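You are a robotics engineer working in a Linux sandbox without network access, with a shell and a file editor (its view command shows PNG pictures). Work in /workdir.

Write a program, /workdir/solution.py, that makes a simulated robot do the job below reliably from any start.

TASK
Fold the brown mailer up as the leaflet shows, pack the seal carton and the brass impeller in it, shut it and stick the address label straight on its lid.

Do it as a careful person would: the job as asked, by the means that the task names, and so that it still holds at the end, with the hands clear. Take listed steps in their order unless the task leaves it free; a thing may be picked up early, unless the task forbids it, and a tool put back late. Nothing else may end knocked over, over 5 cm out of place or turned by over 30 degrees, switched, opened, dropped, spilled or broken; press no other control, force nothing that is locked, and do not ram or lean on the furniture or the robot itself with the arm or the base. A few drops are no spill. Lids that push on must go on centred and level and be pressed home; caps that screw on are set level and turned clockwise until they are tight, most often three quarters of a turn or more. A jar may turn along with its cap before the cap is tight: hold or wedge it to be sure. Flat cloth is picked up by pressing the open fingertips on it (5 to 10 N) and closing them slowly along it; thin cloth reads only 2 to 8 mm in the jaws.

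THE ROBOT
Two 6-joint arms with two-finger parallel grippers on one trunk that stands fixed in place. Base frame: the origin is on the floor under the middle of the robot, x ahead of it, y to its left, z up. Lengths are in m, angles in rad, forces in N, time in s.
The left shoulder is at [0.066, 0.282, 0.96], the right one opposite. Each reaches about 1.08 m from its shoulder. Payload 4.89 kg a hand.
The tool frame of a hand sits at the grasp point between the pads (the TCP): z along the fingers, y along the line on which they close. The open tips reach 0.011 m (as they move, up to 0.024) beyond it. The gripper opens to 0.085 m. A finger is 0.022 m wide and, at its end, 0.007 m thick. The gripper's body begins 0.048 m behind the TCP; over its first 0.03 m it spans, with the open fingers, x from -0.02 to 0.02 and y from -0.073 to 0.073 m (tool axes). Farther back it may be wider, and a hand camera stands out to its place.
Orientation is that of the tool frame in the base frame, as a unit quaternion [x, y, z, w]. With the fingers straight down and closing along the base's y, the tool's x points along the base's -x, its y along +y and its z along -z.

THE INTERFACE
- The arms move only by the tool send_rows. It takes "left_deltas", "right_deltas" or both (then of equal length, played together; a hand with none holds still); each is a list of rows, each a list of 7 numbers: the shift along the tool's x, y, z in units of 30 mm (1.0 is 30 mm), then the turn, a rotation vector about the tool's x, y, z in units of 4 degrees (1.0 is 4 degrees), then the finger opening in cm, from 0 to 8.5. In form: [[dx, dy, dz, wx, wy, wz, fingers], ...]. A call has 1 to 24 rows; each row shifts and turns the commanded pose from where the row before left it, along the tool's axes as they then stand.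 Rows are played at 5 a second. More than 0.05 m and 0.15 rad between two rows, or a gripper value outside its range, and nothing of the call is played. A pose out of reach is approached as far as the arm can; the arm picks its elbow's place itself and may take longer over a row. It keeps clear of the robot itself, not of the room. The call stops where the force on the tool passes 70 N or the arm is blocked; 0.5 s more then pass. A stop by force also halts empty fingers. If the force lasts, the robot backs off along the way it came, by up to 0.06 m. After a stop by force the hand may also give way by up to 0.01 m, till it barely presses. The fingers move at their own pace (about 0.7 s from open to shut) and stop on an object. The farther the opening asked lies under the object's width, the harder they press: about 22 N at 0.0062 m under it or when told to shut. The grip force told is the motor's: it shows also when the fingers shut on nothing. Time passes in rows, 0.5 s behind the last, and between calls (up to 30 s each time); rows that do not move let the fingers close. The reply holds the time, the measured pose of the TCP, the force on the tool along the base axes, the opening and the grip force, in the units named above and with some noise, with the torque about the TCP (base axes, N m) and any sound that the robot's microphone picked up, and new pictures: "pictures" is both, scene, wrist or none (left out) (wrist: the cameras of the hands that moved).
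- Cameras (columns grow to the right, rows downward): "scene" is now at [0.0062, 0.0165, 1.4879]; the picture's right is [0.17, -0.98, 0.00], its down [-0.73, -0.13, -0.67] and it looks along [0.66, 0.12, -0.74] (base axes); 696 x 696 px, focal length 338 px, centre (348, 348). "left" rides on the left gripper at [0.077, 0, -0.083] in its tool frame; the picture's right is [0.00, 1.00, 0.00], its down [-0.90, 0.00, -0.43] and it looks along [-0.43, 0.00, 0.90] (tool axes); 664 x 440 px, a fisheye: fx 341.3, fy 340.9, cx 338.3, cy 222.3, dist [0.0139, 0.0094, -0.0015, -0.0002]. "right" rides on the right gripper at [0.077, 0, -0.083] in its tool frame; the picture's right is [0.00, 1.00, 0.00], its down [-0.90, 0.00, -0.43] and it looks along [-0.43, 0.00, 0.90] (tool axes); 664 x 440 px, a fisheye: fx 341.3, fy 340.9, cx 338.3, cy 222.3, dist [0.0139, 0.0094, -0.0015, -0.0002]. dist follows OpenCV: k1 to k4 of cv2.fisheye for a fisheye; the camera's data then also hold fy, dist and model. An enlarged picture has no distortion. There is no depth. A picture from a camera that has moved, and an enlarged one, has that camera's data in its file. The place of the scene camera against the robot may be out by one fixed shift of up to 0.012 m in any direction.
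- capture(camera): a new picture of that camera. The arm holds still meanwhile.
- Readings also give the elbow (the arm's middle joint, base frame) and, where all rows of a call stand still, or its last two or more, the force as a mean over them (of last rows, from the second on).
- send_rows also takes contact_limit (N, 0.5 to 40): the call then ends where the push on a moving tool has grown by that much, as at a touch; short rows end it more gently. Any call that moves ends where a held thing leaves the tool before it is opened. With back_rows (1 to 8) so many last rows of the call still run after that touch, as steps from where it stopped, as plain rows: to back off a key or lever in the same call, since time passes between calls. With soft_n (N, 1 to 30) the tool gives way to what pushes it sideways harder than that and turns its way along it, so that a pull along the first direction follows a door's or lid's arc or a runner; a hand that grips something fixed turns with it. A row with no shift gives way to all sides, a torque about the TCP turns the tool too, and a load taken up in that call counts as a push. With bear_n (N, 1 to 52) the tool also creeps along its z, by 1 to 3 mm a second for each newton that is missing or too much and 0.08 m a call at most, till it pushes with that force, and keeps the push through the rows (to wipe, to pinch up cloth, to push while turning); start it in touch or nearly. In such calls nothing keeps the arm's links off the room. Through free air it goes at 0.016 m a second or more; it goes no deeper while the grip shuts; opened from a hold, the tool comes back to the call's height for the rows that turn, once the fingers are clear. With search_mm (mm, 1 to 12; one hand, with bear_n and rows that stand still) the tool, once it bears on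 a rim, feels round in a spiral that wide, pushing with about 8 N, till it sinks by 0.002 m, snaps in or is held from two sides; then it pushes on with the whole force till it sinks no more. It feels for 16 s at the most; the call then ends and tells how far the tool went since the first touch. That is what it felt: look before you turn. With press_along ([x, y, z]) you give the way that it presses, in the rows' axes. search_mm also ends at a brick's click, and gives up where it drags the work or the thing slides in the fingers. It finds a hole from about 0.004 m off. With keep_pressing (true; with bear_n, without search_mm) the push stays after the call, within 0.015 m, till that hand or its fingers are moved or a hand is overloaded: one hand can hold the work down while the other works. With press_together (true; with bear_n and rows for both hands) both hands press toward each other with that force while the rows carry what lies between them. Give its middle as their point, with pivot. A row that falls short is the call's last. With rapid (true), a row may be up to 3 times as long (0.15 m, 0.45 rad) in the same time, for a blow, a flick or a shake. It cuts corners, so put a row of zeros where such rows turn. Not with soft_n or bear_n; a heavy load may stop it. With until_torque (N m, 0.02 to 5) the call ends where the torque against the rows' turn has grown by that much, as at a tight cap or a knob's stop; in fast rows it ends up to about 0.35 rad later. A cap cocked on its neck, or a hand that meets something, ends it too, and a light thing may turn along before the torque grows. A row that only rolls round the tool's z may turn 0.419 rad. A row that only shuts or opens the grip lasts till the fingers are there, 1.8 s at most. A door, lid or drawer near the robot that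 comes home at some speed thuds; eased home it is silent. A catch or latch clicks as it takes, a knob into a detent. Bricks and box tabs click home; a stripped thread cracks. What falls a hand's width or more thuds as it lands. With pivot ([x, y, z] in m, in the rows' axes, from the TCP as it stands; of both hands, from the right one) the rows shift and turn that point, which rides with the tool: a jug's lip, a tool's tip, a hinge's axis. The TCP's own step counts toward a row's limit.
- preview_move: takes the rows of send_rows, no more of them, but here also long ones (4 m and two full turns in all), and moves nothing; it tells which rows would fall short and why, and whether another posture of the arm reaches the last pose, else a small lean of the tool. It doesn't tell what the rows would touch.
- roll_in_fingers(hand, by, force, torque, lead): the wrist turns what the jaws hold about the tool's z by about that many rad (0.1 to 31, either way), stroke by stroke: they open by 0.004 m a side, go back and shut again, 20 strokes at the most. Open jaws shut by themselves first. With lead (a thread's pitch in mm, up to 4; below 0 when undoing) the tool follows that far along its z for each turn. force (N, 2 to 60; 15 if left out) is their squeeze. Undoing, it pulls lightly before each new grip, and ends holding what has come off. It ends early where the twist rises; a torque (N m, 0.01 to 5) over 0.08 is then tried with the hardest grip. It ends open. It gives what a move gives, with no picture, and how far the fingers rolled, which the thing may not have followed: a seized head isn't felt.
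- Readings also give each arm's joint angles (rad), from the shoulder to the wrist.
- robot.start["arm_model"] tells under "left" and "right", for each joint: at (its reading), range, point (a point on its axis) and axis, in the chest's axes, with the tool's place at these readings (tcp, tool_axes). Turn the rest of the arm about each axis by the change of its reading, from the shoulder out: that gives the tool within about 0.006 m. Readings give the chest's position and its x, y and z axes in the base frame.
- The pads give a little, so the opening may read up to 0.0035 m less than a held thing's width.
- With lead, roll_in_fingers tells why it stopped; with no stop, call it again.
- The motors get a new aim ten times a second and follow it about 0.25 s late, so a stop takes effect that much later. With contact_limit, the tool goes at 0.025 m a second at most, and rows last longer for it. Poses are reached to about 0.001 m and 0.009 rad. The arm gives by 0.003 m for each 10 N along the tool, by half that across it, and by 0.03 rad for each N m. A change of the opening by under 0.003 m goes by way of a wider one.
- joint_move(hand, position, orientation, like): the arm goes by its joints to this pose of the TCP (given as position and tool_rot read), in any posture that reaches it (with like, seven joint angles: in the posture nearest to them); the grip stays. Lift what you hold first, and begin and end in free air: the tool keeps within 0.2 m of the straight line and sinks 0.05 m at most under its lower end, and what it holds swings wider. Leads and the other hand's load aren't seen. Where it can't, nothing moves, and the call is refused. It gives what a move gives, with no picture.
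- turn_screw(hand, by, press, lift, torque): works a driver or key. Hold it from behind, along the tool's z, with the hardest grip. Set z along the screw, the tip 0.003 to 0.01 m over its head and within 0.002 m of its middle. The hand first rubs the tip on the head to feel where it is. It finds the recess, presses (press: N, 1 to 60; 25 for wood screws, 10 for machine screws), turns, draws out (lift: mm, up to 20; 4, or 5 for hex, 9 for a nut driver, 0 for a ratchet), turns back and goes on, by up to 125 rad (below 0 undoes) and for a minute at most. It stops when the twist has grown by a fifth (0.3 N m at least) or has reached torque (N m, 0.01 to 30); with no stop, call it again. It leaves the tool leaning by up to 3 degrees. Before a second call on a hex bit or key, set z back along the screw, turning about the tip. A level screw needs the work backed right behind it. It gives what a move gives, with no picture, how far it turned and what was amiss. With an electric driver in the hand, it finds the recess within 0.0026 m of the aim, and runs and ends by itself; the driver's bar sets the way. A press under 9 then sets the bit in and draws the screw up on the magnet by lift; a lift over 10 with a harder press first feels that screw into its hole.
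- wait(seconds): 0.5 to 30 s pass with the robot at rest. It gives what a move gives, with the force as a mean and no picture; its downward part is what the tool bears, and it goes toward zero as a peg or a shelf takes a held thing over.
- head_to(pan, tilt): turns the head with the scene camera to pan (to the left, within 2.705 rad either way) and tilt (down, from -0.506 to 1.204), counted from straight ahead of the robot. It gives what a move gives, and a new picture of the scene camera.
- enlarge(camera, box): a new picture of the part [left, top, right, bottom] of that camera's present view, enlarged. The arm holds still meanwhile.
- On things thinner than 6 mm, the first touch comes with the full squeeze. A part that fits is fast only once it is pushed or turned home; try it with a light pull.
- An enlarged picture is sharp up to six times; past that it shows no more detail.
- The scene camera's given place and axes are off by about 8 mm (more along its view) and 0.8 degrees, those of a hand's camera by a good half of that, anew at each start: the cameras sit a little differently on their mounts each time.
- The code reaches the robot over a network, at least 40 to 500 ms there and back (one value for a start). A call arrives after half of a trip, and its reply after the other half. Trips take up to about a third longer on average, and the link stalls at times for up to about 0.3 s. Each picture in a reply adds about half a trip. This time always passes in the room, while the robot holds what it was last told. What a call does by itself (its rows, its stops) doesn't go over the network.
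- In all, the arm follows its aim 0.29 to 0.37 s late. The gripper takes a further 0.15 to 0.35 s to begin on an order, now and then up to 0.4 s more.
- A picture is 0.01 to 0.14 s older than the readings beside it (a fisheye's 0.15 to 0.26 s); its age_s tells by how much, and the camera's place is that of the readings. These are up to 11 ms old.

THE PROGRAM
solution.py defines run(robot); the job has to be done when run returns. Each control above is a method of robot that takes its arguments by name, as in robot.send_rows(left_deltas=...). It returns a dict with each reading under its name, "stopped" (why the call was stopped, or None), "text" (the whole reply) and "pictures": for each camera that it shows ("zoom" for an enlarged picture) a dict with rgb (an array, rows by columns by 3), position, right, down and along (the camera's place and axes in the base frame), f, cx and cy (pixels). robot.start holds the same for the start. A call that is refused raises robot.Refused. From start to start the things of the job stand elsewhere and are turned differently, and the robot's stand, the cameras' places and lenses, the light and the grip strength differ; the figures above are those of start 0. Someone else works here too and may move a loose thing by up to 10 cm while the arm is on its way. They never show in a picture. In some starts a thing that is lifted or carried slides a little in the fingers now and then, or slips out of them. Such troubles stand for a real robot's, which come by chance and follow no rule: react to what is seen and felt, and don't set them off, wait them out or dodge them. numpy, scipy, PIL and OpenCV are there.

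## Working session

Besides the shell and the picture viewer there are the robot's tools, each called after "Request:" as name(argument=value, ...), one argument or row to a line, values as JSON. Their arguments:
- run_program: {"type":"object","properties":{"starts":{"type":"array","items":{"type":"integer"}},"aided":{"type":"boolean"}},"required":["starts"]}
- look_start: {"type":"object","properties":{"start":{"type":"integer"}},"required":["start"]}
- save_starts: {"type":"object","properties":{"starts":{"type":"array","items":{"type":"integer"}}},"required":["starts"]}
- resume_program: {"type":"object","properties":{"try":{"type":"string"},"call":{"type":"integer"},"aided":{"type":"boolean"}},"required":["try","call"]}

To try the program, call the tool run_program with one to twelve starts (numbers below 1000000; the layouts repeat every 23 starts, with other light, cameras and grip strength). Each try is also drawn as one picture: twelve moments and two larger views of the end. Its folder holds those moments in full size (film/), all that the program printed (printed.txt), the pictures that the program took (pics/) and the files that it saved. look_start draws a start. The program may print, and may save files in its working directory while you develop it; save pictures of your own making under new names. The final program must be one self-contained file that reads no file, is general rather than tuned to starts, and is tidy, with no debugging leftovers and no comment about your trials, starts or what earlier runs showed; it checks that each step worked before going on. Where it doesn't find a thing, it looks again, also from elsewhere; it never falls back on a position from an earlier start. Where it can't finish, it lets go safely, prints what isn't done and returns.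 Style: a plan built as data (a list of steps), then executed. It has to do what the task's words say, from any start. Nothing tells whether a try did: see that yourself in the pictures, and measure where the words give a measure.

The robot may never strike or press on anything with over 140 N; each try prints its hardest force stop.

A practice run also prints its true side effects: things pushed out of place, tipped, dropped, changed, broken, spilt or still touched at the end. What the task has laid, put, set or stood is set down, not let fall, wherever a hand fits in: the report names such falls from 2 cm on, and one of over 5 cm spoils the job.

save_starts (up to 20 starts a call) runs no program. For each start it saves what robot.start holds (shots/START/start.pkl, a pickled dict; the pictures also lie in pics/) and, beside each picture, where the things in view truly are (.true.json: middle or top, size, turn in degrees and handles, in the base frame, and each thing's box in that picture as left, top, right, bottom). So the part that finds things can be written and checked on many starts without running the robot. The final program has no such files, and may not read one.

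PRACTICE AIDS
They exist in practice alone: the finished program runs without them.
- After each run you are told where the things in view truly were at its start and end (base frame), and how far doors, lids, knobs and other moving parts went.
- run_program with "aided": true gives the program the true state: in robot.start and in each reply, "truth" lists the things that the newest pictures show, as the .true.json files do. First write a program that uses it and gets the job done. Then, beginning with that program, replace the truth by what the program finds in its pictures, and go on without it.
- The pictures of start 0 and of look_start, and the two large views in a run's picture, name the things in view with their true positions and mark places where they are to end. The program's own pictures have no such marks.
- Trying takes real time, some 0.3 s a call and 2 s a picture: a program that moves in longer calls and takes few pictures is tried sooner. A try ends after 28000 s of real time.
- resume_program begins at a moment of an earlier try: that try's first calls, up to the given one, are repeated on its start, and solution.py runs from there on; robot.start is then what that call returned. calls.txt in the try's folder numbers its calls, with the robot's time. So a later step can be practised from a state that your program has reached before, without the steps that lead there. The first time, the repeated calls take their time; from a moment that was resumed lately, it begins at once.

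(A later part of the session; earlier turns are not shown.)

```bash
cd /workdir; ls; ls dev; wc -l dev/core.py dev/see.py dev/route.py dev/steps.py; cat dev/core.py
```

```text
dev
pics
runs
shots
solution.py
start0
core.py
dbg.py
e1.py
e2.py
e3.py
e4.py
e5.py
e6.py
e7.py
e8.py
f1.py
f2.py
f3.py
f4.py
g1.py
kin.py
lay.py
lib0.py
lib1.py
lib2.py
loc.py
mont.py
off.py
rep.py
route.py
see.py
steps.py
t.py
tp1.py
tr1.py
tv1.py
tv2.py
tv3.py
tv4.py
tv5.py
tv6.py
vis.py
  196 dev/core.py
  269 dev/see.py
   98 dev/route.py
  701 dev/steps.py
 1264 total
import contextlib
import re
from collections import namedtuple
import cv2
import numpy as np
from scipy.spatial.transform import Rotation

HANDS = ('left', 'right')
TABLE = 740.0
UP = np.array([0., 0., 1.])


class Failed(Exception):
    """A step did not have the effect it should have."""


def sind(a): return np.sin(np.radians(a))
def cosd(a): return np.cos(np.radians(a))
def vec(*a): return np.array(a, float)
def turn(v): return Rotation.from_rotvec(np.radians(v)).as_matrix()
def turn_z(a): return turn([0, 0, a])
def other(hand): return HANDS[hand == 'left']


def pose(x, y, z, az=-90, lx=0, ly=0, gap=0):
    """Fingertip place, bearing of the hand camera, lean of the hand towards x and y, opening."""
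    return vec(x, y, z, az, lx, ly, gap)


def but(p, **changes):
    """Pose p with some entries set (x=...) or shifted (dx=...)."""
    p = p.copy()
    names = ('x', 'y', 'z', 'az', 'lx', 'ly', 'gap')
    for name, value in changes.items():
        if name in names:
            p[names.index(name)] = value
        else:
            p[names.index(name[1:])] += value
    return p


def mirrored(p):
    return p * vec(-1, 1, 1, -1, -1, 1, 1) - vec(0, 0, 0, 180, 0, 0, 0)


def tool_axes(p):
    return turn([-p[5], p[4], 0]) @ turn_z(p[3]) @ np.diag([1., -1., -1.])


def tip_reach(gap):
    """How far the fingertips stand beyond the tool's centre point."""
    return np.sqrt(57.5 ** 2 - (np.clip(gap, 0, 85) / 2 - 5.5) ** 2) - 33.6


def tcp(p):
    axes = tool_axes(p)
    return p[:3] - axes[:, 2] * tip_reach(p[6]), axes


def pose_of(tip, axes, gap, bearing):
    """The pose with these tool axes, its camera's bearing counted near the given one."""
    top = -axes[:, 2]
    lean = top[:2] / max(np.hypot(*top[:2]), 1e-9) * np.degrees(np.arccos(np.clip(top[2], -1, 1)))
    camera = turn([-lean[1], lean[0], 0]).T @ axes[:, 0]
    return np.r_[tip, (np.degrees(np.arctan2(camera[1], camera[0])) - bearing + 180) % 360 - 180 + bearing, lean, gap]


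def swung(p, centre, rotation):
    """Pose p turned about a point."""
    return pose_of(centre + turn(rotation) @ (p[:3] - centre), turn(rotation) @ tool_axes(p), p[6], p[3])


def opened(p, gap):
    """Pose p with another opening and the hand where it was."""
    return np.r_[p[:3] + tool_axes(p)[:, 2] * (tip_reach(gap) - tip_reach(p[6])), p[3:6], gap]


def drawn_back(p, distance):
    return np.r_[p[:3] - tool_axes(p)[:, 2] * distance, p[3:]]


class Frame:
    """A frame on the table top: at yaw 0 its x points to the robot's right and its y away from it."""

    def __init__(self, x, y, yaw=0.0):
        self.origin, self.yaw, self.axes = vec(x, y, TABLE), yaw, turn_z(yaw - 90)

    def point(self, p): return np.asarray(p, float) @ self.axes.T + self.origin
    def local(self, p): return (np.asarray(p, float) - self.origin) @ self.axes

    def to_base(self, p):
        return np.r_[self.point(p[:3]), p[3] + self.yaw - 90, self.axes[:2, :2] @ p[4:6], p[6]]

    def from_base(self, p):
        return np.r_[self.local(p[:3]), p[3] - self.yaw + 90, p[4:6] @ self.axes[:2, :2], p[6]]


class Arms:
    """Moves the hands along poses given in self.frame."""

    def __init__(self, robot):
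        self.robot, self.reading, self.frame = robot, robot.start, Frame(700, 0)
        self.target = {h: self.measured(h, self.gap(h) * (self.gap(h) > 2)) for h in HANDS}
        self.clicks, self.patience = 0, 6

    def gap(self, hand): return float(np.clip(1000 * self.reading[hand + '_finger_gap'], 0, 85))

    def measured(self, hand, gap):
        axes = Rotation.from_quat(self.reading[hand + '_tool_rot']).as_matrix()
        return pose_of(1000 * vec(*self.reading[hand + '_position']) + axes[:, 2] * tip_reach(gap), axes, gap, -180)

    def at(self, hand): return self.frame.from_base(self.measured(hand, self.target[hand][6]))
    def aim(self, hand): return self.frame.from_base(self.target[hand])

    def force(self, hand):
        return vec(*self.reading.get(hand + '_mean force', self.reading[hand + '_contact_force'])) @ self.frame.axes

    def resync(self, hand, turned=False):
        n = 6 if turned else 3
        self.target[hand][:n] = self.measured(hand, self.target[hand][6])[:n]

    def send(self, **call):
        self.reading = self.robot.send_rows(**call)
        self.clicks += sum(line.count('click') for line in self.reading['text'].splitlines() if 'heard' in line)
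        return self.reading

    def move(self, paths, step=45, swing=8.2, still=0, push=None, **options):
        """Play the hands' paths together, waypoint by waypoint. True if a force stopped them."""
        for h in paths:
            if np.linalg.norm(self.force(h)) < 3.5 and np.linalg.norm((self.at(h) - self.aim(h))[:3]) > 1.5:
                self.resync(h)
        count = max(map(len, paths.values()))
        ahead = [{h: self.frame.to_base(path[min(i, len(path) - 1)]) for h, path in paths.items()} for i in range(count)]
        ahead = self.divided(ahead, step, swing) + ahead[-1:] * still
        stopped = None
        while ahead and not stopped:
            part, ahead = ahead[:24], ahead[24:]
            rows = {h + '_deltas': [self.row(a, b[h]) for a, b in zip([self.target[h]] + [p[h] for p in part], part)] for h in paths}
            if push is not None:
                way = tool_axes(self.target[next(iter(paths))]).T @ self.frame.axes @ push
                options['press_along'] = [float(x) for x in way / np.linalg.norm(way)]
            stopped = self.send(**rows, **options)['stopped']
            for h in paths:
                self.target[h] = part[-1][h].copy()
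                if stopped or ('bear_n' in options and not ahead):
                    self.resync(h, turned=bool(stopped))
            if stopped and 'left the tool' in stopped:
                row = re.search(r'row (\d+)', stopped + self.reading['text'])
                rest = part[int(row.group(1)) - 1 if row else -1:] + ahead
                ahead, stopped = (self.divided(rest[:1], step, swing) + rest[1:]) * (self.patience > 0), None
                self.patience -= 1
        self.patience = 6
        return bool(stopped)

    def divided(self, waypoints, step, swing):
        """The way through the waypoints in pieces that each fit into one row."""
        way = [{h: self.target[h] for h in waypoints[0]}]
        for end in waypoints:
            start, n = way[-1], 1
            while not all(self.fits(np.linspace(start[h], end[h], n + 1), step, swing) for h in end):
                n += 1
            way += [{h: opened(start[h] + (end[h] - start[h]) * i / n, end[h][6]) for h in end} for i in range(1, n + 1)]
        return way[1:]

    def fits(self, poses, step, swing):
        rows = np.array([self.row(a, b) for a, b in zip(poses, poses[1:])])
        return (np.linalg.norm(rows[:, :3], axis=1).max() * 30 <= step + 1e-3
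                and np.linalg.norm(rows[:, 3:6], axis=1).max() * 4 <= swing + 1e-3)

    @staticmethod
    def row(a, b):
        (p, axes), (q, next_axes) = tcp(a), tcp(b)
        spin = Rotation.from_matrix(axes.T @ next_axes).as_rotvec(degrees=True)
        return [round(float(x), 6) for x in (*(axes.T @ (q - p) / 30), *(spin / 4), b[6] / 10)]

    def go(self, hand, *path, **options): return self.move({hand: path}, **options)

    def wait(self, seconds): self.reading = self.robot.wait(seconds=seconds)

    def settle(self, hand, goal, tolerance=0.8):
        """Take out what is left of the error at the end of a move."""
        for _ in range(3):
            if np.abs(self.at(hand)[:3] - goal[:3]).max() < tolerance:
                return
            self.resync(hand)
            self.go(hand, goal, still=1)

    def press(self, hand, newtons, way=-UP, rows=5):
        """Bear on what lies ahead and keep bearing. True once the force has built up."""
        for _ in range(5):
            self.go(hand, self.aim(hand), still=rows - 1, bear_n=newtons, keep_pressing=True, push=way)
            if -self.reading_force(hand) @ way > 0.7 * newtons:
                return True
        return False

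    def reading_force(self, hand): return vec(*self.reading[hand + '_contact_force']) @ self.frame.axes
```

```bash
cd /workdir; cat dev/see.py
```

```text
# ---------------------------------------------------------------- shapes of the things

def rectangle(x0, x1, y0, y1): return [(x0, y0), (x1, y0), (x1, y1), (x0, y1)]


def blank_panels():
    """name: (panel it hangs on, outline, a point of the crease, direction of the crease)"""
    ear = vec((89.9, 59.3), (139, 59.3), (141.7, 62), (141.7, 101), (119, 115), (89.9, 117))
    wing = vec((81.8, 120.3), (99.8, 126.6), (118.6, 142), (135.2, 167.3), (135.2, 203.5), (81.8, 222))
    tuck = [(-77, 229), (77, 229), (77, 268), (71.5, 278.5), (61, 284.7), (-61, 284.7), (-71.5, 278.5), (-77, 268)]
    panels = {'floor': (None, rectangle(-93.2, 93.2, -56.5, 56.5), (0, 0), (1, 0)),
              'front': ('floor', rectangle(-89.9, 89.9, -119.4, -56.5), (0, -56.5), (-1, 0)),
              'back': ('floor', rectangle(-89.9, 89.9, 56.5, 119.4), (0, 56.5), (1, 0)),
              'lid': ('back', rectangle(-81.8, 81.8, 119.4, 229), (0, 119.4), (1, 0)),
              'tuck': ('lid', tuck, (0, 229), (1, 0))}
    for side, s in zip(HANDS, (-1, 1)):
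        for name, parent, outline in (
                ('front ear', 'front', ear * (1, -1)), ('back ear', 'back', ear), ('wing', 'lid', wing),
                ('outer', 'floor', rectangle(93.2, 156.3, -57.8, 57.8)),
                ('top', side + ' outer', rectangle(156.3, 163.2, -54.5, 54.5)),
                ('inner', side + ' top', [(163.2, -54), (224.4, -51), (224.4, 51), (163.2, 54)])):
            panels[f'{side} {name}'] = parent, vec(*outline) * (s, 1), (s * outline[0][0], 0), (0, -s)
    return panels


PANELS = blank_panels()


def frame_of(state): return Frame(state['x'], state['y'], state['yaw'])
def at_height(outline, z): return np.c_[outline, np.full(len(outline), z)]


def mailer(state, eye):
    """The faces that the panels turn towards the eye; state holds the place and the angle of each crease."""
    frame = frame_of(state)
    placed, faces = {None: (frame.axes, frame.point([0, 0, 1.5]))}, []
    for name, (parent, outline, pivot, crease) in PANELS.items():
        axes, origin = placed[parent]
        fold, pivot = turn(vec(*crease, 0) * state.get(name, 0)), vec(*pivot, 0)
        axes, origin = placed[name] = axes @ fold, origin + axes @ (pivot - fold @ pivot)
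        side = np.tanh((eye - origin - axes[:, :2] @ outline[0]) @ axes[:, 2] / 20)
        faces.append(at_height(outline, 1.5 * side) @ axes.T + origin)
    return faces


def carton(state, eye):
    top, foot = (frame_of(state).point(at_height(rectangle(-24, 24, -36, 36), z)) for z in (19, 0))
    return [top] + [vec(top[i - 1], top[i], foot[i], foot[i - 1]) for i in range(4)]


def impeller(state, eye):
    ring = np.c_[cosd(np.arange(0, 360, 20)), sind(np.arange(0, 360, 20))]
    return [frame_of(state).point(at_height(r * ring, z)) for r, z in ((26, 2), (24, 9), (19, 17))]


def label(state, eye):
    return [frame_of(state).point(at_height(rectangle(-47.5, 47.5, -47.5, 47.5), state['z']))]


# ---------------------------------------------------------------- seeing

class Picture:
    """A picture, its colours measured against those of the table top."""

    def __init__(self, data, camera, mounts, table_colours):
        self.data, self.camera, self.mounts = data, camera, mounts
        rgb = cv2.GaussianBlur(np.asarray(data['rgb'], np.float32), (0, 0), 1.0) + 2
        if camera not in table_colours:
            table_colours[camera] = self.table_colour(rgb)
        red, green, blue = np.moveaxis(rgb / table_colours[camera], 2, 0)
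        r, b = np.log(red / green), np.log(blue / green)
        self.yellow, self.light = (red + green) / 2 - blue, green
        self.table = (r < 0.12) & (abs(b - r / 4) < 0.13) & (green > 0.25)
        self.card = (r > 0.24) & (r < 0.62) & (b < r / 2 - 0.2) & (b > -0.36)
        self.orange = (r > 0.62) & (b < -0.2)
        self.brass = (r < 0.62) & (b < -0.36)
        plain = (r > 0.12) & (abs(b - r / 2) < 0.2)
        self.white, self.dark = plain & (green > 1.1), ~self.table & (green < 0.6) & (b > 0)

    def table_colour(self, rgb):
        colours = self.read(rgb, table_grid(640, 1000, -300, 500, 6)).reshape(-1, 3)
        colours = colours[colours[:, 1] > 45]
        tint = np.log(colours / colours[:, 1:2]) @ [2, 0, 1]
        return np.median(colours[tint < np.percentile(tint, 40)], axis=0)

    def place(self):
        """The camera's place and axes, set right by what is known of its mount."""
        axes, error = np.array([self.data[k] for k in ('right', 'down', 'along')]).T, self.mounts[self.camera]
        return 1000 * vec(*self.data['position']) + axes @ error[:3], axes @ turn(error[3:])

    def project(self, points):
        (eye, axes), d = self.place(), self.data
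        x, y, z = np.moveaxis((points - eye) @ axes, -1, 0)
        scale = 1 / np.maximum(z, 1)
        if d.get('dist') is not None:
            r = np.hypot(x, y) + 1e-9
            angle = np.arctan2(r, z)
            scale = angle * np.polyval([*d['dist'][::-1], 1], np.minimum(angle, 1.5) ** 2) / r
        fy = d['fy'] if d.get('dist') is not None else d['f']
        return np.stack([d['cx'] + d['f'] * scale * x, d['cy'] + fy * scale * y], -1) - 0.5

    def read(self, layer, points): return sample(layer, self.project(points))

    def outline(self, faces):
        """Pixels covered by the faces."""
        mask = np.zeros(self.table.shape, np.uint8)
        for face in faces:
            rim = np.linspace(face, np.roll(face, -1, 0), 4, endpoint=False, axis=1).reshape(-1, 3)
            rim = [np.round(np.clip(self.project(rim), -3e3, 3e3) * 8).astype(np.int32)]
            cv2.polylines(cv2.fillPoly(mask, rim, 1, shift=3), rim, True, 1, shift=3)
        return mask


def sample(layer, pixels):
    return cv2.remap(layer.astype(np.float32), np.clip(pixels, -3e3, 3e3).astype(np.float32), None, cv2.INTER_LINEAR)


def table_grid(x0, x1, y0, y1, step, z=0):
    x, y = np.meshgrid(np.arange(x0, x1 + step / 2, step), np.arange(y0, y1 + step / 2, step), indexing='ij')
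    return np.dstack([x, y, np.full(x.shape, TABLE + z)])


def grown(mask, pixels): return cv2.dilate(mask.astype(np.uint8), cv2.getStructuringElement(cv2.MORPH_ELLIPSE, (2 * pixels + 1,) * 2))


Look = namedtuple('Look', 'shape height size spacing likeness inside contrast')
MAILER = Look(mailer, 3, 380, 4, lambda p: 1. * p.card - p.table, lambda p: p.card, lambda p: p.yellow)
CARTON = Look(carton, 12, 80, 2, lambda p: 1. - 2 * p.table - 1.5 * p.card - p.brass - p.dark, None, None)
IMPELLER = Look(impeller, 8, 60, 2, lambda p: 1. * p.brass - p.table - p.card - p.white - p.orange, None, None)
LABEL = Look(label, 75, 85, 2, lambda p: 1. * p.white - p.dark - 0.2 * p.table, lambda p: p.white, lambda p: p.light)
LABEL_ON_CARD = LABEL._replace(inside=lambda p: ~p.card & ~p.table & (p.light > 1), contrast=lambda p: p.light - 3 * p.yellow)


def search(look, state, picture, reach, yaws, step):
    """Lay the thing's stencil over the picture within reach of its supposed place. Gives the best score and state."""
    n, m = int(look.size / step), int(reach / step)
    x, y, span = state['x'], state['y'], (n + m) * step
    layer = picture.read(look.likeness(picture), table_grid(x - span, x + span, y - span, y + span, step, look.height))
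    eye, best = picture.place()[0], (-np.inf, state)
    for yaw in yaws:
        stencil = np.zeros((2 * n + 1,) * 2, np.uint8)
        for face in look.shape({**state, 'yaw': yaw}, eye):
            cast = eye + (face - eye) * (eye[2] - TABLE - look.height) / (eye[2] - face[:, 2:])
            cv2.fillPoly(stencil, [np.round(((cast[:, 1::-1] - (y, x)) / step + n) * 8).astype(np.int32)], 1, shift=3)
        ring = grown(stencil, int(round(10 / step))) - stencil
        scores = cv2.matchTemplate(layer, np.float32(stencil / stencil.sum() - ring / ring.sum()) / 2, cv2.TM_CCORR)
        _, score, _, (j, i) = cv2.minMaxLoc(scores)
        if score > best[0]:
            best = score, {**state, 'x': x + (i - m) * step, 'y': y + (j - m) * step, 'yaw': yaw}
    return best


Edges = namedtuple('Edges', 'mix normals seen against')


def seen_edges(look, state, picture, reach):
    """Seek the thing's outline across the place where it is supposed to be.

    For each point found: its mix of the shape's corners, the outline's normal and the distance along it.
    Also counts the points at which the picture plainly shows something else."""
    faces = look.shape(state, picture.place()[0])
    corners, mask = np.vstack(faces), picture.outline(faces)
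    stations, first = [], 0
    for face in faces:
        u, v = picture.project(face).T
        sense, ring = np.sign(u @ np.roll(v, -1) - v @ np.roll(u, -1)), first + np.arange(len(face))
        for a, b in zip(ring, np.roll(ring, -1)):
            count = int(np.linalg.norm(corners[a] - corners[b]) / look.spacing)
            stations += [(a, b, (i + 1) / (count + 1), sense) for i in range(count)]
        first += len(face)
    a, b, t, sense = np.array(stations).T
    a, b = np.eye(len(corners))[a.astype(int)], np.eye(len(corners))[b.astype(int)]
    mix = a + t[:, None] * (b - a)
    pixels = picture.project(mix @ corners)
    along = picture.project((mix + 0.01 * (b - a)) @ corners) - pixels
    normals = along[:, ::-1] * (1, -1) * (sense / (np.linalg.norm(along, axis=1) + 1e-9))[:, None]

    def across(layer, offsets): return sample(layer, pixels[:, None] + normals[:, None] * vec(*offsets)[:, None])

    free = (across(1 - mask, (3, 5, 7)).min(1) > 0.9) & (across(mask, (-2, -4)).min(1) > 0.9)
    offsets, each = np.arange(-reach, reach + 0.1, 0.5), np.arange(len(mix))
    inside, contrast = look.inside(picture), look.contrast(picture)
    drop = across(contrast, offsets - 1) - across(contrast, offsets + 1)
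    valid = (across(inside, offsets - 3) > 0.5) & (across(contrast, offsets + 3) < 0.6 * across(contrast, offsets - 3))
    peak = np.clip(np.argmax(drop * valid, axis=1), 1, len(offsets) - 2)
    before, top, after = (drop[each, peak + k] for k in (-1, 0, 1))
    found = free & valid[each, peak] & (top > np.maximum(before, after))
    shift = offsets[peak] + 0.25 * (after - before) / np.maximum(2 * top - before - after, 1e-6)
    wrong = (across(picture.table, (-4, -6)).min(1) > 0.5) | (across(inside, (5, 7)).min(1) > 0.5)
    return Edges(mix[found], normals[found], ((pixels * normals).sum(1) + shift)[found], (free & wrong & ~found).sum())


def fit(look, state, pictures, loose, cameras=(), reaches=(20, 12, 7, 4, 4)):
    """Fit the entries of state named in loose (name: likely error), and the cameras' mounts, to the outlines.

    Gives the share of the outline that agrees, in the picture where it is least, and the state."""
    state, mounts, n = dict(state), pictures[0].mounts, len(loose)
    spread = np.concatenate([list(loose.values())] + [MOUNT_ERROR[c] for c in cameras])
    prior = np.concatenate([[state.get(k, 0.) for k in loose], np.zeros(6 * len(cameras))])
    values = np.concatenate([prior[:n]] + [mounts[c] for c in cameras])

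    def misses(values):
        state.update(zip(loose, values))
        mounts.update(zip(cameras, values[n:].reshape(-1, 6)))
        return [(p.project(e.mix @ np.vstack(look.shape(state, p.place()[0]))) * e.normals).sum(1) - e.seen
                for p, e in zip(pictures, edges)]

    for reach in reaches:
        edges = [seen_edges(look, state, p, reach) for p in pictures]
        miss = np.concatenate(misses(values))
        slopes = np.array([(np.concatenate(misses(values + d)) - miss) / 1e-3 for d in np.diag(1e-3 * spread)]).T
        change = np.zeros(len(values))
        for _ in range(8):
            weighted = slopes.T / (1 + ((miss + slopes @ change) / (reach / 3)) ** 2) ** 2 / 4
            change = -np.linalg.solve(weighted @ slopes + np.eye(len(values)), weighted @ miss + (values - prior) / spread)
        values = values + change * spread
        final = misses(values)
    return min((abs(miss) < 3).sum() / max(len(miss) + e.against, 40) for miss, e in zip(final, edges)), state


def swept(state, picture, crease):
    """The state with that angle of the crease which covers the most card and the least table."""
    likeness, eye = MAILER.likeness(picture), picture.place()[0]
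    angles = np.arange(-10, 125, 5)
    scores = [(picture.outline(mailer({**state, crease: a}, eye)) * likeness).sum() - 4 * abs(a - state[crease]) for a in angles]
    return {**state, crease: float(angles[np.argmax(scores)])}


def table_edge(pictures):
    """The near edge of the table as a frame at y = 0, from pictures taken over the table; None if it isn't seen."""
    grid = table_grid(480, 720, -250, 450, 2)
    green = np.max([p.read(p.table, grid) for p in pictures], axis=0) > 0.5
    green = cv2.morphologyEx(green.astype(np.uint8), cv2.MORPH_OPEN, np.ones((7, 3)))
    x, y = grid[green.argmax(0), 0, 0][green.any(0)] - 1, grid[0, green.any(0), 1]
    lines = [abs(x - slope * y - offset) < 2.5 for slope in np.arange(-0.1, 0.1, 0.004) for offset in range(500, 700, 2)]
    on_line = max(lines, key=np.sum)
    if on_line.sum() < 80:
        return None
    slope, offset = np.polyfit(y[on_line], x[on_line], 1)
    return Frame(offset, 0, -np.degrees(slope))


MOUNT_ERROR = {'scene': vec(6, 6, 15, .5, .5, .5), 'left': vec(3, 3, 5, .3, .3, .3), 'right': vec(3, 3, 5, .3, .3, .3)}


class Eyes:
    """Takes pictures and keeps what is known about the three cameras."""

    def __init__(self, robot):
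        self.robot, self.colours = robot, {}
        self.mounts = {camera: np.zeros(6) for camera in MOUNT_ERROR}
        self.scene = self.wrap(robot.start['pictures'].get('scene') or robot.capture(camera='scene')['pictures']['scene'], 'scene')

    def wrap(self, data, camera): return Picture(data, camera, self.mounts, self.colours)

    def take(self, camera):
        picture = self.wrap(self.robot.capture(camera=camera)['pictures'][camera], camera)
        if camera == 'scene':
            self.scene = picture
        return picture

    def close_up(self, points, margin=18):
        """An enlarged picture of the scene round these points."""
        pixels, size = self.scene.project(points), self.scene.table.shape[0]
        half = int(np.clip(np.ptp(pixels, axis=0).max() / 2 + margin, 58, size / 2))
        u, v = (int(np.clip(c, half, size - half)) for c in (pixels.min(0) + pixels.max(0)) / 2)
        return self.wrap(self.robot.enlarge(camera='scene', box=[u - half, v - half, u + half, v + half])['pictures']['zoom'], 'scene')
```

```bash
cd /workdir; cat dev/route.py; cat dev/steps.py | head -330
```

```text
# ---------------------------------------------------------------- sliding the flat blank about

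MIDDLE = vec(0, 60)
NOTCH_PAIRS = vec(((-141.7, 57.8), (141.7, 57.8)), ((-141.7, 57.8), (141.7, -57.8)), ((-141.7, -57.8), (141.7, 57.8)),
                  ((-81.8, 222), (141.7, -57.8)), ((-141.7, -57.8), (81.8, 222)))
RIM = np.vstack([np.linspace(o, np.roll(o, -1, 0), 2, endpoint=False).reshape(-1, 2)
                 for name, (_, o, _, _) in PANELS.items() if name.split()[-1] in ('front', 'tuck', 'ear', 'wing', 'inner')])
HAND_ROOM = vec((-240, 0), (-270, 80), (-285, 150), (-240, 200), (-140, 290))
OVERHANG, LAST_PULL = 22, 25


def overreach(hand, xy):
    """How far a place lies beyond the easy reach of an upright hand."""
    return np.linalg.norm(xy - vec(-20, 450 if hand == 'left' else -450), axis=-1) - 985


def laid(points, places):
    """Table coordinates of the blank's points when it lies at these places (x, y, yaw)."""
    x, y, yaw = np.moveaxis(places, -1, 0)[..., None]
    return np.stack([x + points[:, 0] * sind(yaw) + points[:, 1] * cosd(yaw),
                     y - points[:, 0] * cosd(yaw) + points[:, 1] * sind(yaw)], -1)


def between(start, end, count):
    """Places on the way from start to end, the blank's middle going straight."""
    def offset(place): return laid(MIDDLE[None], place * (0, 0, 1))[..., 0, :] @ np.eye(2, 3)
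    way = np.linspace(start + offset(start), end + offset(end), count, axis=-2)
    return way - offset(way)


class Table:
    """The table's near edge and what room there is on it."""

    def __init__(self, edge, pictures, blank, feeder):
        self.edge, self.feeder, grid = edge, feeder, table_grid(300, 1300, -600, 700, 4)
        free = edge.local(grid)[..., 1] < 12
        for p in pictures:
            covered = grown(p.outline(mailer(blank, p.place()[0])), 5) & ~p.dark
            free |= p.read(p.table | covered, grid) > 0.5
        taken = cv2.morphologyEx((~free).astype(np.uint8), cv2.MORPH_OPEN, np.ones((3, 3)))
        self.clearance = 4 * (cv2.distanceTransform(1 - taken, cv2.DIST_L2, 5) - cv2.distanceTransform(taken, cv2.DIST_L2, 5))

    def room(self, xy):
        cells = np.clip(np.round((xy - (300, -600)) / 4), 0, vec(*self.clearance.shape) - 1).astype(int)
        return self.clearance[cells[..., 0], cells[..., 1]]

    def inland(self, xy): return (xy - self.edge.origin[:2]) @ self.edge.axes[:2, 1]

    def working_place(self, along, inland=OVERHANG):
        return (self.edge.origin + along[..., None] * -self.edge.axes[:, 0] + inland * self.edge.axes[:, 1]) * (1, 1, 0) + (0, 0, self.edge.yaw)

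    def stroke_costs(self, start, end):
        """How awkward it is to slide the blank from start to end, for each pair of notches."""
        def short(values, wanted): return (np.maximum(wanted - values, 0) ** 2).mean(-1)
        way = between(start, end, 8)
        common = 20 + short(self.room(laid(RIM, way)).min(-1), 28) + short(self.inland(laid(MIDDLE[None], way))[..., 0], 70)
        common = common + np.abs(end - start) @ (0.03, 0.03, 0.05)
        costs = []
        for pair in NOTCH_PAIRS:
            tips = laid(pair + 12 * np.sign(pair), way)
            line = tips[..., 0, :] - tips[..., 1, :]
            tips = np.where((line[..., 4, 1] > 0)[..., None, None, None], tips, tips[..., ::-1, :])
            line = tips[..., 0, :] - tips[..., 1, :]
            cost = common + 20 * short(-abs(np.degrees(np.arctan2(line[..., 0], line[..., 1]))), -52)
            cost = cost + 0.02 * short(np.minimum(self.inland(tips).min(-1), 12), 12)
            for i, hand in enumerate(HANDS):
                cost = cost + 5 * short(-overreach(hand, tips[..., i, :]), 15)
                cost = cost + short(np.linalg.norm(tips[..., i, :] - self.feeder, axis=-1), 135)
            costs.append(cost)
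        advance = self.inland(laid(NOTCH_PAIRS[0], start)) - self.inland(laid(NOTCH_PAIRS[0], end))
        sideways = abs(end - start)[..., 1:2]
        costs[0] = costs[0] + 5 * short(advance, 0) + short(1.5 * advance.mean(-1, keepdims=True) + 20, sideways)
        return np.stack(costs, -1)

    def route(self, start):
        """The first stroke (pair of notches, end) of the best way to a working place at the edge, and if it is the last."""
        chance, best = np.random.default_rng(0), (np.inf,)
        for stops in range(3):
            centre, spread = vec(50, *(760, 50, 0) * stops), vec(70, *(70, 90, 70) * stops)
            for _ in range(4 + 6 * stops):
                trials = centre + spread * chance.normal(size=(300, len(centre)))
                goal, ready = self.working_place(trials[:, 0]), self.working_place(trials[:, 0], OVERHANG + LAST_PULL)
                places = [np.tile(start, (300, 1)), *np.swapaxes(trials[:, 1:].reshape(300, stops, 3), 0, 1), ready]
                strokes = [self.stroke_costs(a, b) for a, b in zip(places, places[1:])]
                room = np.linalg.norm(laid(np.r_[HAND_ROOM, HAND_ROOM * (-1, 1)], goal) - self.feeder, axis=-1).min(-1)
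                cost = (sum(s[:, 1:].min(1) + 40 for s in strokes[:-1]) + strokes[-1][:, 0] + 0.3 * np.maximum(110 - room, 0) ** 2
                        + np.maximum(30 - self.room(laid(RIM, goal)).min(-1), 0) ** 2 + (trials[:, 0] - 50) ** 2 / 250)
                order = np.argsort(cost)
                i, elite = order[0], trials[order[:20]]
                if cost[i] < best[0]:
                    best = (cost[i], 1 + strokes[0][i, 1:].argmin(), places[1][i], False) if stops else (cost[i], 0, goal[i], True)
                centre, spread = elite.mean(0), 1.2 * elite.std(0) + 1
            if best[0] < 100 + 70 * stops:
                break
        self.cost = best[0]
        return NOTCH_PAIRS[best[1]], best[2], best[3]


# ---------------------------------------------------------------- what is known of the things

class Job:
    """The robot, and the things as they were last seen."""

    def __init__(self, robot):
        self.robot, self.arms, self.eyes = robot, Arms(robot), Eyes(robot)
        self.box = self.table = None
        self.places = {}
        self.attempt = 0

    def find_box(self, expected={}):
        """Look where the mailer is and how its creases stand, above all those whose expected angles are given."""
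        loose = {'x': 8, 'y': 8, 'yaw': 4, **{c: 4 for c in ('back', 'front', 'lid') if c in self.box}, **dict.fromkeys(expected, 15)}
        for reach in (0, 130, 300):
            state = {**self.box, **expected}
            if reach:
                state = search(MAILER, state, self.eyes.take('scene'), reach, state['yaw'] + np.arange(-48, 49, 6), 5)[1]
            picture = self.eyes.close_up(np.vstack(mailer(state, self.eyes.scene.place()[0])))
            for crease in expected:
                state = swept(state, picture, crease)
            agreement, state = fit(MAILER, state, [picture], loose)
            if agreement > 0.75:
                self.box, self.arms.frame = state, frame_of(state)
                return state
        raise Failed('the mailer does not look as it should')

    def box_has_moved(self):
        before, now = place_of(self.box), place_of(self.find_box())
        return np.abs((now - before) * (1, 1, 3)).max() > 6

    def find(self, look, picture, reach):
        """Seek a loose thing within reach of where it was last seen. True if it was found."""
        state = self.places.get(look) or {'x': 820, 'y': 50, 'yaw': 0, 'z': LABEL.height}
        yaws = {CARTON: np.arange(-90, 90, 15), IMPELLER: [0], LABEL: np.arange(-45, 45, 10)}[look]
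        score, state = search(look, state, picture, reach, yaws, 3)
        if look is LABEL:
            score, state = fit(look, state, [picture], {'x': 8, 'y': 8, 'yaw': 8}, reaches=(10, 6, 4, 4))
            found = score > 0.85
        else:
            score, state = search(look, state, picture, 8, state['yaw'] + np.arange(-12, 13, 2) * (look is CARTON), 1)
            found = score > 0.5
        if found:
            self.places[look] = state
        return found

    def find_anywhere(self, look):
        """Seek a thing all over the table: with the hands out of the way, then from above with a hand's camera."""
        self.places.pop(look, None)
        hand = 'left' if look is LABEL else 'right'
        for view in (but(ASIDE, y=-150), but(ASIDE, x=420, y=-100), pose(330, 130, 230, az=-45), pose(250, 0, 230, az=-20)):
            self.arms.go(hand, sided(hand, view), still=2)
            if any(self.find(look, self.eyes.take(camera), 550) for camera in (hand, 'scene')):
                return
        raise Failed(f'the {look.shape.__name__} is nowhere to be seen')


def place_of(state): return vec(state['x'], state['y'], state['yaw'])
def sided(hand, p): return p if hand == 'right' else mirrored(p)
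def both(*path): return {hand: [sided(hand, p) for p in path] for hand in HANDS}
def go(job, hand, *path, **options): return job.arms.go(hand, *(sided(hand, p) for p in path), **options)
def holds_card(job, hand): return 1 < job.arms.gap(hand) < 6


PARK = pose(190, -70, 130, az=-110, lx=20, ly=-15)
ASIDE = pose(290, -70, 150, az=-100, lx=15, ly=-10)


def survey(job):
    """Find the blank, set the three cameras right against each other on it, and map the table."""
    arms, eyes = job.arms, job.eyes
    if job.attempt:
        arms.frame = Frame(600, 50)
        arms.move(both(pose(400, 0, 250)))
        job.robot.head_to(pan=0.1, tilt=0.8)
        eyes.take('scene')
    pictures = [eyes.scene]
    score, box = search(MAILER, {'x': 800, 'y': 60}, eyes.scene, 330, range(-180, 180, 6), 6)
    if score < 0.35:
        return False
    middle = frame_of(box).point([*MIDDLE, 0])
    arms.frame, views = Frame(np.clip(middle[0], 720, 780), np.clip(middle[1], 0, 150)), []
    for view in (pose(230, 0, 200, az=0), pose(190, -40, 230), pose(150, 0, 170, az=-180)):
        arms.move(both(view), still=2)
        views += [eyes.take(hand) for hand in HANDS]
        pictures += [eyes.take('scene')]
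    views += [eyes.close_up(np.vstack(mailer(box, eyes.scene.place()[0])), margin=30)]
    agreement, job.box = fit(MAILER, box, views, {'x': 30, 'y': 30, 'yaw': 10}, list(MOUNT_ERROR), (40, 25, 12, 7, 4, 4))
    edge, pictures = table_edge(views[:2] + views[4:6]), pictures[::-1] + views[:6]
    if agreement < 0.8 or edge is None:
        return False
    for look in (LABEL, CARTON, IMPELLER):
        if not any(job.find(look, picture, 550) for picture in pictures):
            job.find_anywhere(look)
    job.table = Table(edge, pictures, job.box, frame_of(job.places[LABEL]).point([0, 25, 0])[:2])
    return True


# ---------------------------------------------------------------- folding the tray

def lies_ready(job):
    return (abs(job.table.inland(place_of(job.box)[:2]) - OVERHANG) < 6 and abs(job.box['yaw'] - job.table.edge.yaw) < 2)


def slide_blank(job):
    """One stroke towards the edge, with a fingertip in each of two notches of the outline."""
    arms = job.arms
    if lies_ready(job):
        return True
    start = place_of(job.box)
    notches, end, last = job.table.route(start)
    stops = [start, end + LAST_PULL * job.table.edge.axes[:, 1], end] if last else [start, end]
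    way = np.vstack([between(a, b, 3 + int(abs(b - a)[2] / 8))[1:] for a, b in zip(stops, stops[1:])])
    notches = notches[np.argsort(-laid(notches, (start + end) / 2)[:, 1])]
    az = 90 * round(-1 - (start[2] + end[2]) / 180)
    half_tip = vec(7, 11) if az % 180 else vec(11, 7)

    def tips(*path):
        return {hand: [arms.frame.from_base(Frame(*place).to_base(pose(*(notch + np.sign(notch) * (half_tip + room)), z, az)))
                       for place, room, z in path] for hand, notch in zip(HANDS, notches)}

    arms.move({hand: [but(arms.aim(hand), z=max(arms.aim(hand)[2], 110))] + path
               for hand, path in tips((start, 6, 110), (start, 6, 35)).items()})
    if job.box_has_moved():
        return False
    start = place_of(job.box)
    if not arms.move(tips((start, 6, 14), (start, 6, 1)), step=15, still=1):
        on_table = job.table.inland(laid(notches, np.r_[[start], way])).min() > 25
        bearing = dict(bear_n=4, keep_pressing=True) if on_table else {}
        arms.move(tips((start, 6, 1)), still=2, **bearing)
        z = np.mean([arms.aim(hand)[2] for hand in HANDS])
        arms.move(tips(*[(place, 0.6, z) for place in (start, *way)]), step=14, swing=4, still=1, **bearing)
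        arms.move(tips((end, 4, 3), (end, 4, 40)))
        job.box.update(x=end[0], y=end[1], yaw=end[2])
    job.find_box()
    return lies_ready(job)


def behind_tuck(angle):
    """A leaning fingertip under the far end of the lid, which stands at this angle to the table."""
    off, lower = np.interp(angle, [0, 30, 60, 90], [28, 24, 17, 9]), np.interp(angle, [30, 90], [0, 12])
    return pose(54, 56.5 + 190 * cosd(angle) + off * sind(angle), 1.5 + 190 * sind(angle) - off * cosd(angle) - lower,
                az=-165, lx=np.interp(angle, [30, 90], [58, 48]), ly=15)


def behind_back_wall(angle, x=35, height=48):
    return pose(x, 56.5 + height * cosd(angle) + 11 * sind(angle), 1.5 + height * sind(angle) - 11 * cosd(angle),
                az=-160, lx=np.interp(angle, [90, 135], [35, 25]), ly=np.interp(angle, [90, 135], [32, 0]))


def come_behind_lid(job):
    start = min(job.box['back'] - 12, 58)
    go(job, 'right', pose(170, 60, 150, az=-180, lx=45), pose(150, 170, 150, az=-180, lx=50), but(behind_tuck(start), dx=100, dy=10),
       but(behind_tuck(start), dy=10), *map(behind_tuck, np.linspace(start + 12, 94, 3)), still=1)


def raise_back(job):
    """Tip the blank over the edge to get a finger under the lid, hold the floor down and bend the back wall well over."""
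    arms, tipping = job.arms, pose(0, -100, 16, ly=-50)
    if job.box.get('back', 0) < 35:
        ready = pose(110, 262, 30, az=-165, lx=58, ly=15)
        arms.move({'left': [but(tipping, z=70), but(tipping, z=30)], 'right': [pose(130, 200, 90, az=-180, lx=40), but(ready, dz=15)]})
        job.find_box()
        if not lies_ready(job):
            return False
        arms.move({'left': [tipping], 'right': [ready]})
        arms.go('left', but(tipping, z=-11), step=8)
        arms.go('right', but(ready, x=54, y=246), step=20)
        arms.go('left', tipping, pose(0, -90, 40, ly=-55), pose(-15, 2, 45, ly=-66), pose(-15, 2, 24, ly=-66), step=20)
        arms.go('left', pose(-15, 2, 12, ly=-66), step=4)
        if not arms.press('left', 30):
            return False
        arms.go('right', *map(behind_tuck, range(25, 91, 13)), step=30)
    else:
        come_behind_lid(job)
    arms.go('right', behind_back_wall(93, 50, 170), behind_back_wall(95, 45, 100), behind_back_wall(95), step=30)
    arms.go('right', *map(behind_back_wall, (110, 128)), step=15)
    arms.go('right', *map(behind_back_wall, (140, 150, 157)), step=8, still=2)
    arms.wait(15)
    arms.go('right', *map(behind_back_wall, (140, 120, 100, 80, 65)), step=12)
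    arms.go('right', but(behind_back_wall(60), x=175, dy=10, dz=20), pose(220, 60, 140, az=-135, lx=20))
    return job.find_box({'back': 83, 'lid': 0})['back'] > 70


def under_front_wall(angle, overlap=14):
    """A fingertip, leaning by 45 degrees, that bears the front wall at this angle."""
    wall, finger = vec(cosd(angle), sind(angle)), vec(1, 1) / np.sqrt(2)
    touch = 62.9 * wall - overlap * (finger if angle < 45 else wall)
    out, z = vec(56.5, 1.5) + touch + 1.5 * wall[::-1] * (1, -1) + 11 * finger * (1, -1)
    return pose(22, -out, z, ly=-45)


def raise_front(job):
    """Hold the floor down and bend the overhanging front wall up and over."""
    arms, start = job.arms, job.box.get('front', 0) - 8
    arms.move({'left': [pose(-60, -30, 80, lx=-28, ly=-20), pose(-20, 20, 30, lx=-28, ly=-12), pose(-20, 20, 8, lx=-28, ly=-12)],
               'right': [pose(200, 0, 140, az=-135, lx=20), pose(120, -150, 80, ly=-45), pose(30, -150, 10, ly=-45)]})
    if not arms.press('left', 35):
        return False
    arms.go('right', but(under_front_wall(start), dy=-25), *map(under_front_wall, np.linspace(start, 90, 8)),
            *(under_front_wall(a, 13) for a in (105, 120, 132 + 6 * job.attempt)), step=15, still=8)
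    arms.go('right', *map(under_front_wall, (110, 85, 60)), pose(50, -105, 90, ly=-40), PARK, ASIDE)
    return job.find_box({'front': 72})['front'] > 60


GRIP = pose(45, -56.5, 22, az=0, lx=18)


def leave_front_wall(job, hand):
    free = but(sided(hand, job.arms.aim(hand)), gap=24)
    go(job, hand, free, still=2)
    go(job, hand, drawn_back(free, 75), but(PARK, az=-60), ASIDE)


def hold_front(job, hand):
    """Take the front wall in one hand and set the other hand free."""
    arms, free, ready = job.arms, other(hand), but(GRIP, dy=-10, gap=60)
    go(job, hand, but(PARK, az=-60), but(drawn_back(ready, 85), dx=25), drawn_back(ready, 60), ready)
    go(job, hand, but(GRIP, gap=14), still=2)
    go(job, hand, GRIP, still=4)
    if not holds_card(job, hand):
        leave_front_wall(job, hand)
        job.find_box({'front': 72})
        return False
    if arms.aim(free)[1] > -30:
        arms.go(free, but(arms.aim(free), dz=20))
        go(job, free, pose(60, -5, 110, lx=28, ly=-12), PARK, ASIDE)
    else:
        leave_front_wall(job, free)
    job.find_box({'front': 90})
    return True


def fold_ears(job, hand):
    """Sweep the two ears of this side in, far past square."""
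    def at(end, x, y, z, bearing):
        return pose(x, end * y, z, az=-180 + end * bearing, lx=55 * cosd(bearing), ly=end * 55 * sind(bearing))

    ears = {f'{hand} front ear': -1, f'{hand} back ear': 1}
    go(job, hand, PARK)
    for ear, end in ears.items():
        if job.box.get(ear, 0) < 70:
            go(job, hand, *(at(end, *p) for p in ((165, 100, 45, 30), (130, 80, 17, 30), (126, 52, 17, 20), (112, 32, 18, 5),
                                                  (92, 24, 20, -10), (72, 27, 22, -20), (61, 37, 22, -25))), step=25, still=4)
            go(job, hand, *(at(end, *p) for p in ((72, 24, 24, -20), (125, 16, 28, 0), (175, 0, 45, 0))))
    go(job, hand, PARK, ASIDE)
    box = job.find_box(dict.fromkeys(ears, 88))
    return min(box[ear] for ear in ears) >= 70


def right_back_wall(job):
    """Push the back wall upright again, so that its ears come to lie inside the side walls."""
    go(job, 'right', PARK)
    come_behind_lid(job)
    go(job, 'right', behind_tuck(80), but(behind_tuck(80), x=190), PARK, ASIDE)
    return job.find_box({'back': 83})['back'] > 76


def under_side(angle, overlap=22):
    """A leaning fingertip under the front edge of the side flap, which stands at this angle."""
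    off = np.interp(angle, [0, 30, 60, 90], [17, 18, 16, 13])
    return pose(93.2 + 104 * cosd(angle) + off * sind(angle), -52 + 0.707 * overlap,
                1.5 + 104 * sind(angle) - off * cosd(angle) - 0.707 * overlap, ly=-45)


def roll_side(job, hand):
    """Raise a side flap, roll it over the ears between the open fingers, and press its tabs into their slots."""
    arms, flap = job.arms, [f'{hand} {part}' for part in ('outer', 'top', 'inner')]

    def jaws(x, z, lean, gap, y=0, ly=0):
        return pose(x + gap / 2 * cosd(lean), y, z - gap / 2 * sind(lean), lx=lean, ly=ly, gap=gap)

    low = but(under_side(-3, 20), dz=-15)
    go(job, hand, PARK, pose(200, -90, 40, ly=-45), but(low, dy=-30), low)
    go(job, hand, *map(under_side, (0, 12, 25, 40, 55, 70, 87)), step=20)
    go(job, hand, jaws(104, 104, 10, 0, -25, -30), jaws(104, 104, 12, 70, -25, -30), step=15, still=2)
    go(job, hand, jaws(84, 102, 20, 70, -8, -10), jaws(65, 94, 20, 70), jaws(50, 82, 20, 70), step=20)
    go(job, hand, jaws(45, 62, 15, 62), jaws(50, 42, 8, 48), jaws(62, 34, 0, 36, 10, -15), step=10)
    clicks, pinch = arms.clicks, pose(89.8, 24, 21, ly=-35, gap=6.5)
    for _ in range(4):
        go(job, hand, pose(86, 22, 26, ly=-35, gap=24), pinch, step=8, still=3)
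        if arms.gap(hand) > 10.4:
            go(job, hand, but(pinch, dz=5, gap=0), still=3)
            go(job, hand, pinch, still=2)
        arms.press(hand, 50)
        arms.go(hand, but(arms.aim(hand), gap=10), still=6, bear_n=50, keep_pressing=True, push=-UP)
        if arms.clicks > clicks:
            break
    arms.go(hand, but(arms.aim(hand), gap=30, dz=20), still=1)
    go(job, hand, pose(89.8, 0, 100, ly=-20, gap=30), PARK, ASIDE)
    job.box.update(dict.fromkeys(flap, 90))
    job.find_box({flap[0]: 90})
    return arms.clicks > clicks and job.box[flap[0]] > 80


def push_inland(job, hand):
    """Push the tray wholly onto the table and let go of it."""
    job.arms.go(hand, but(job.arms.aim(hand), dy=60), step=14)
    job.box.update(zip('xy', job.arms.frame.point([0, 60, 0])))
    job.arms.frame = frame_of(job.box)
    leave_front_wall(job, hand)
    return job.table.inland(place_of(job.find_box())[:2]) > 60


# ---------------------------------------------------------------- packing

Packing = namedtuple('Packing', 'width x az')
PACKING = {CARTON: Packing(48, -12, -90), IMPELLER: Packing(52, 23, -52)}
LANE = 260


def local_place(job, look):
    x, y, _ = job.arms.frame.local([*place_of(job.places[look])[:2], 0])
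    return x, y, job.places[look]['yaw'] - job.arms.frame.yaw


def in_box(job, look):
    x, y, _ = local_place(job, look)
    return abs(x) < 70 and abs(y) < 40


def draw_nearer(job, look):
    """Hook the fingers behind a thing that lies too far off and draw it over the table."""
    arms, (x, y, _) = job.arms, local_place(job, look)
    others = [local_place(job, k)[:2] for k in PACKING if k is not look] + [(100, 70)]

    def way(bearing): return vec(cosd(bearing), sind(bearing))
    def room(bearing): return min(np.linalg.norm(vec(x, y) + d * way(bearing) - p) for p in others for d in (40, 70, 100))
```

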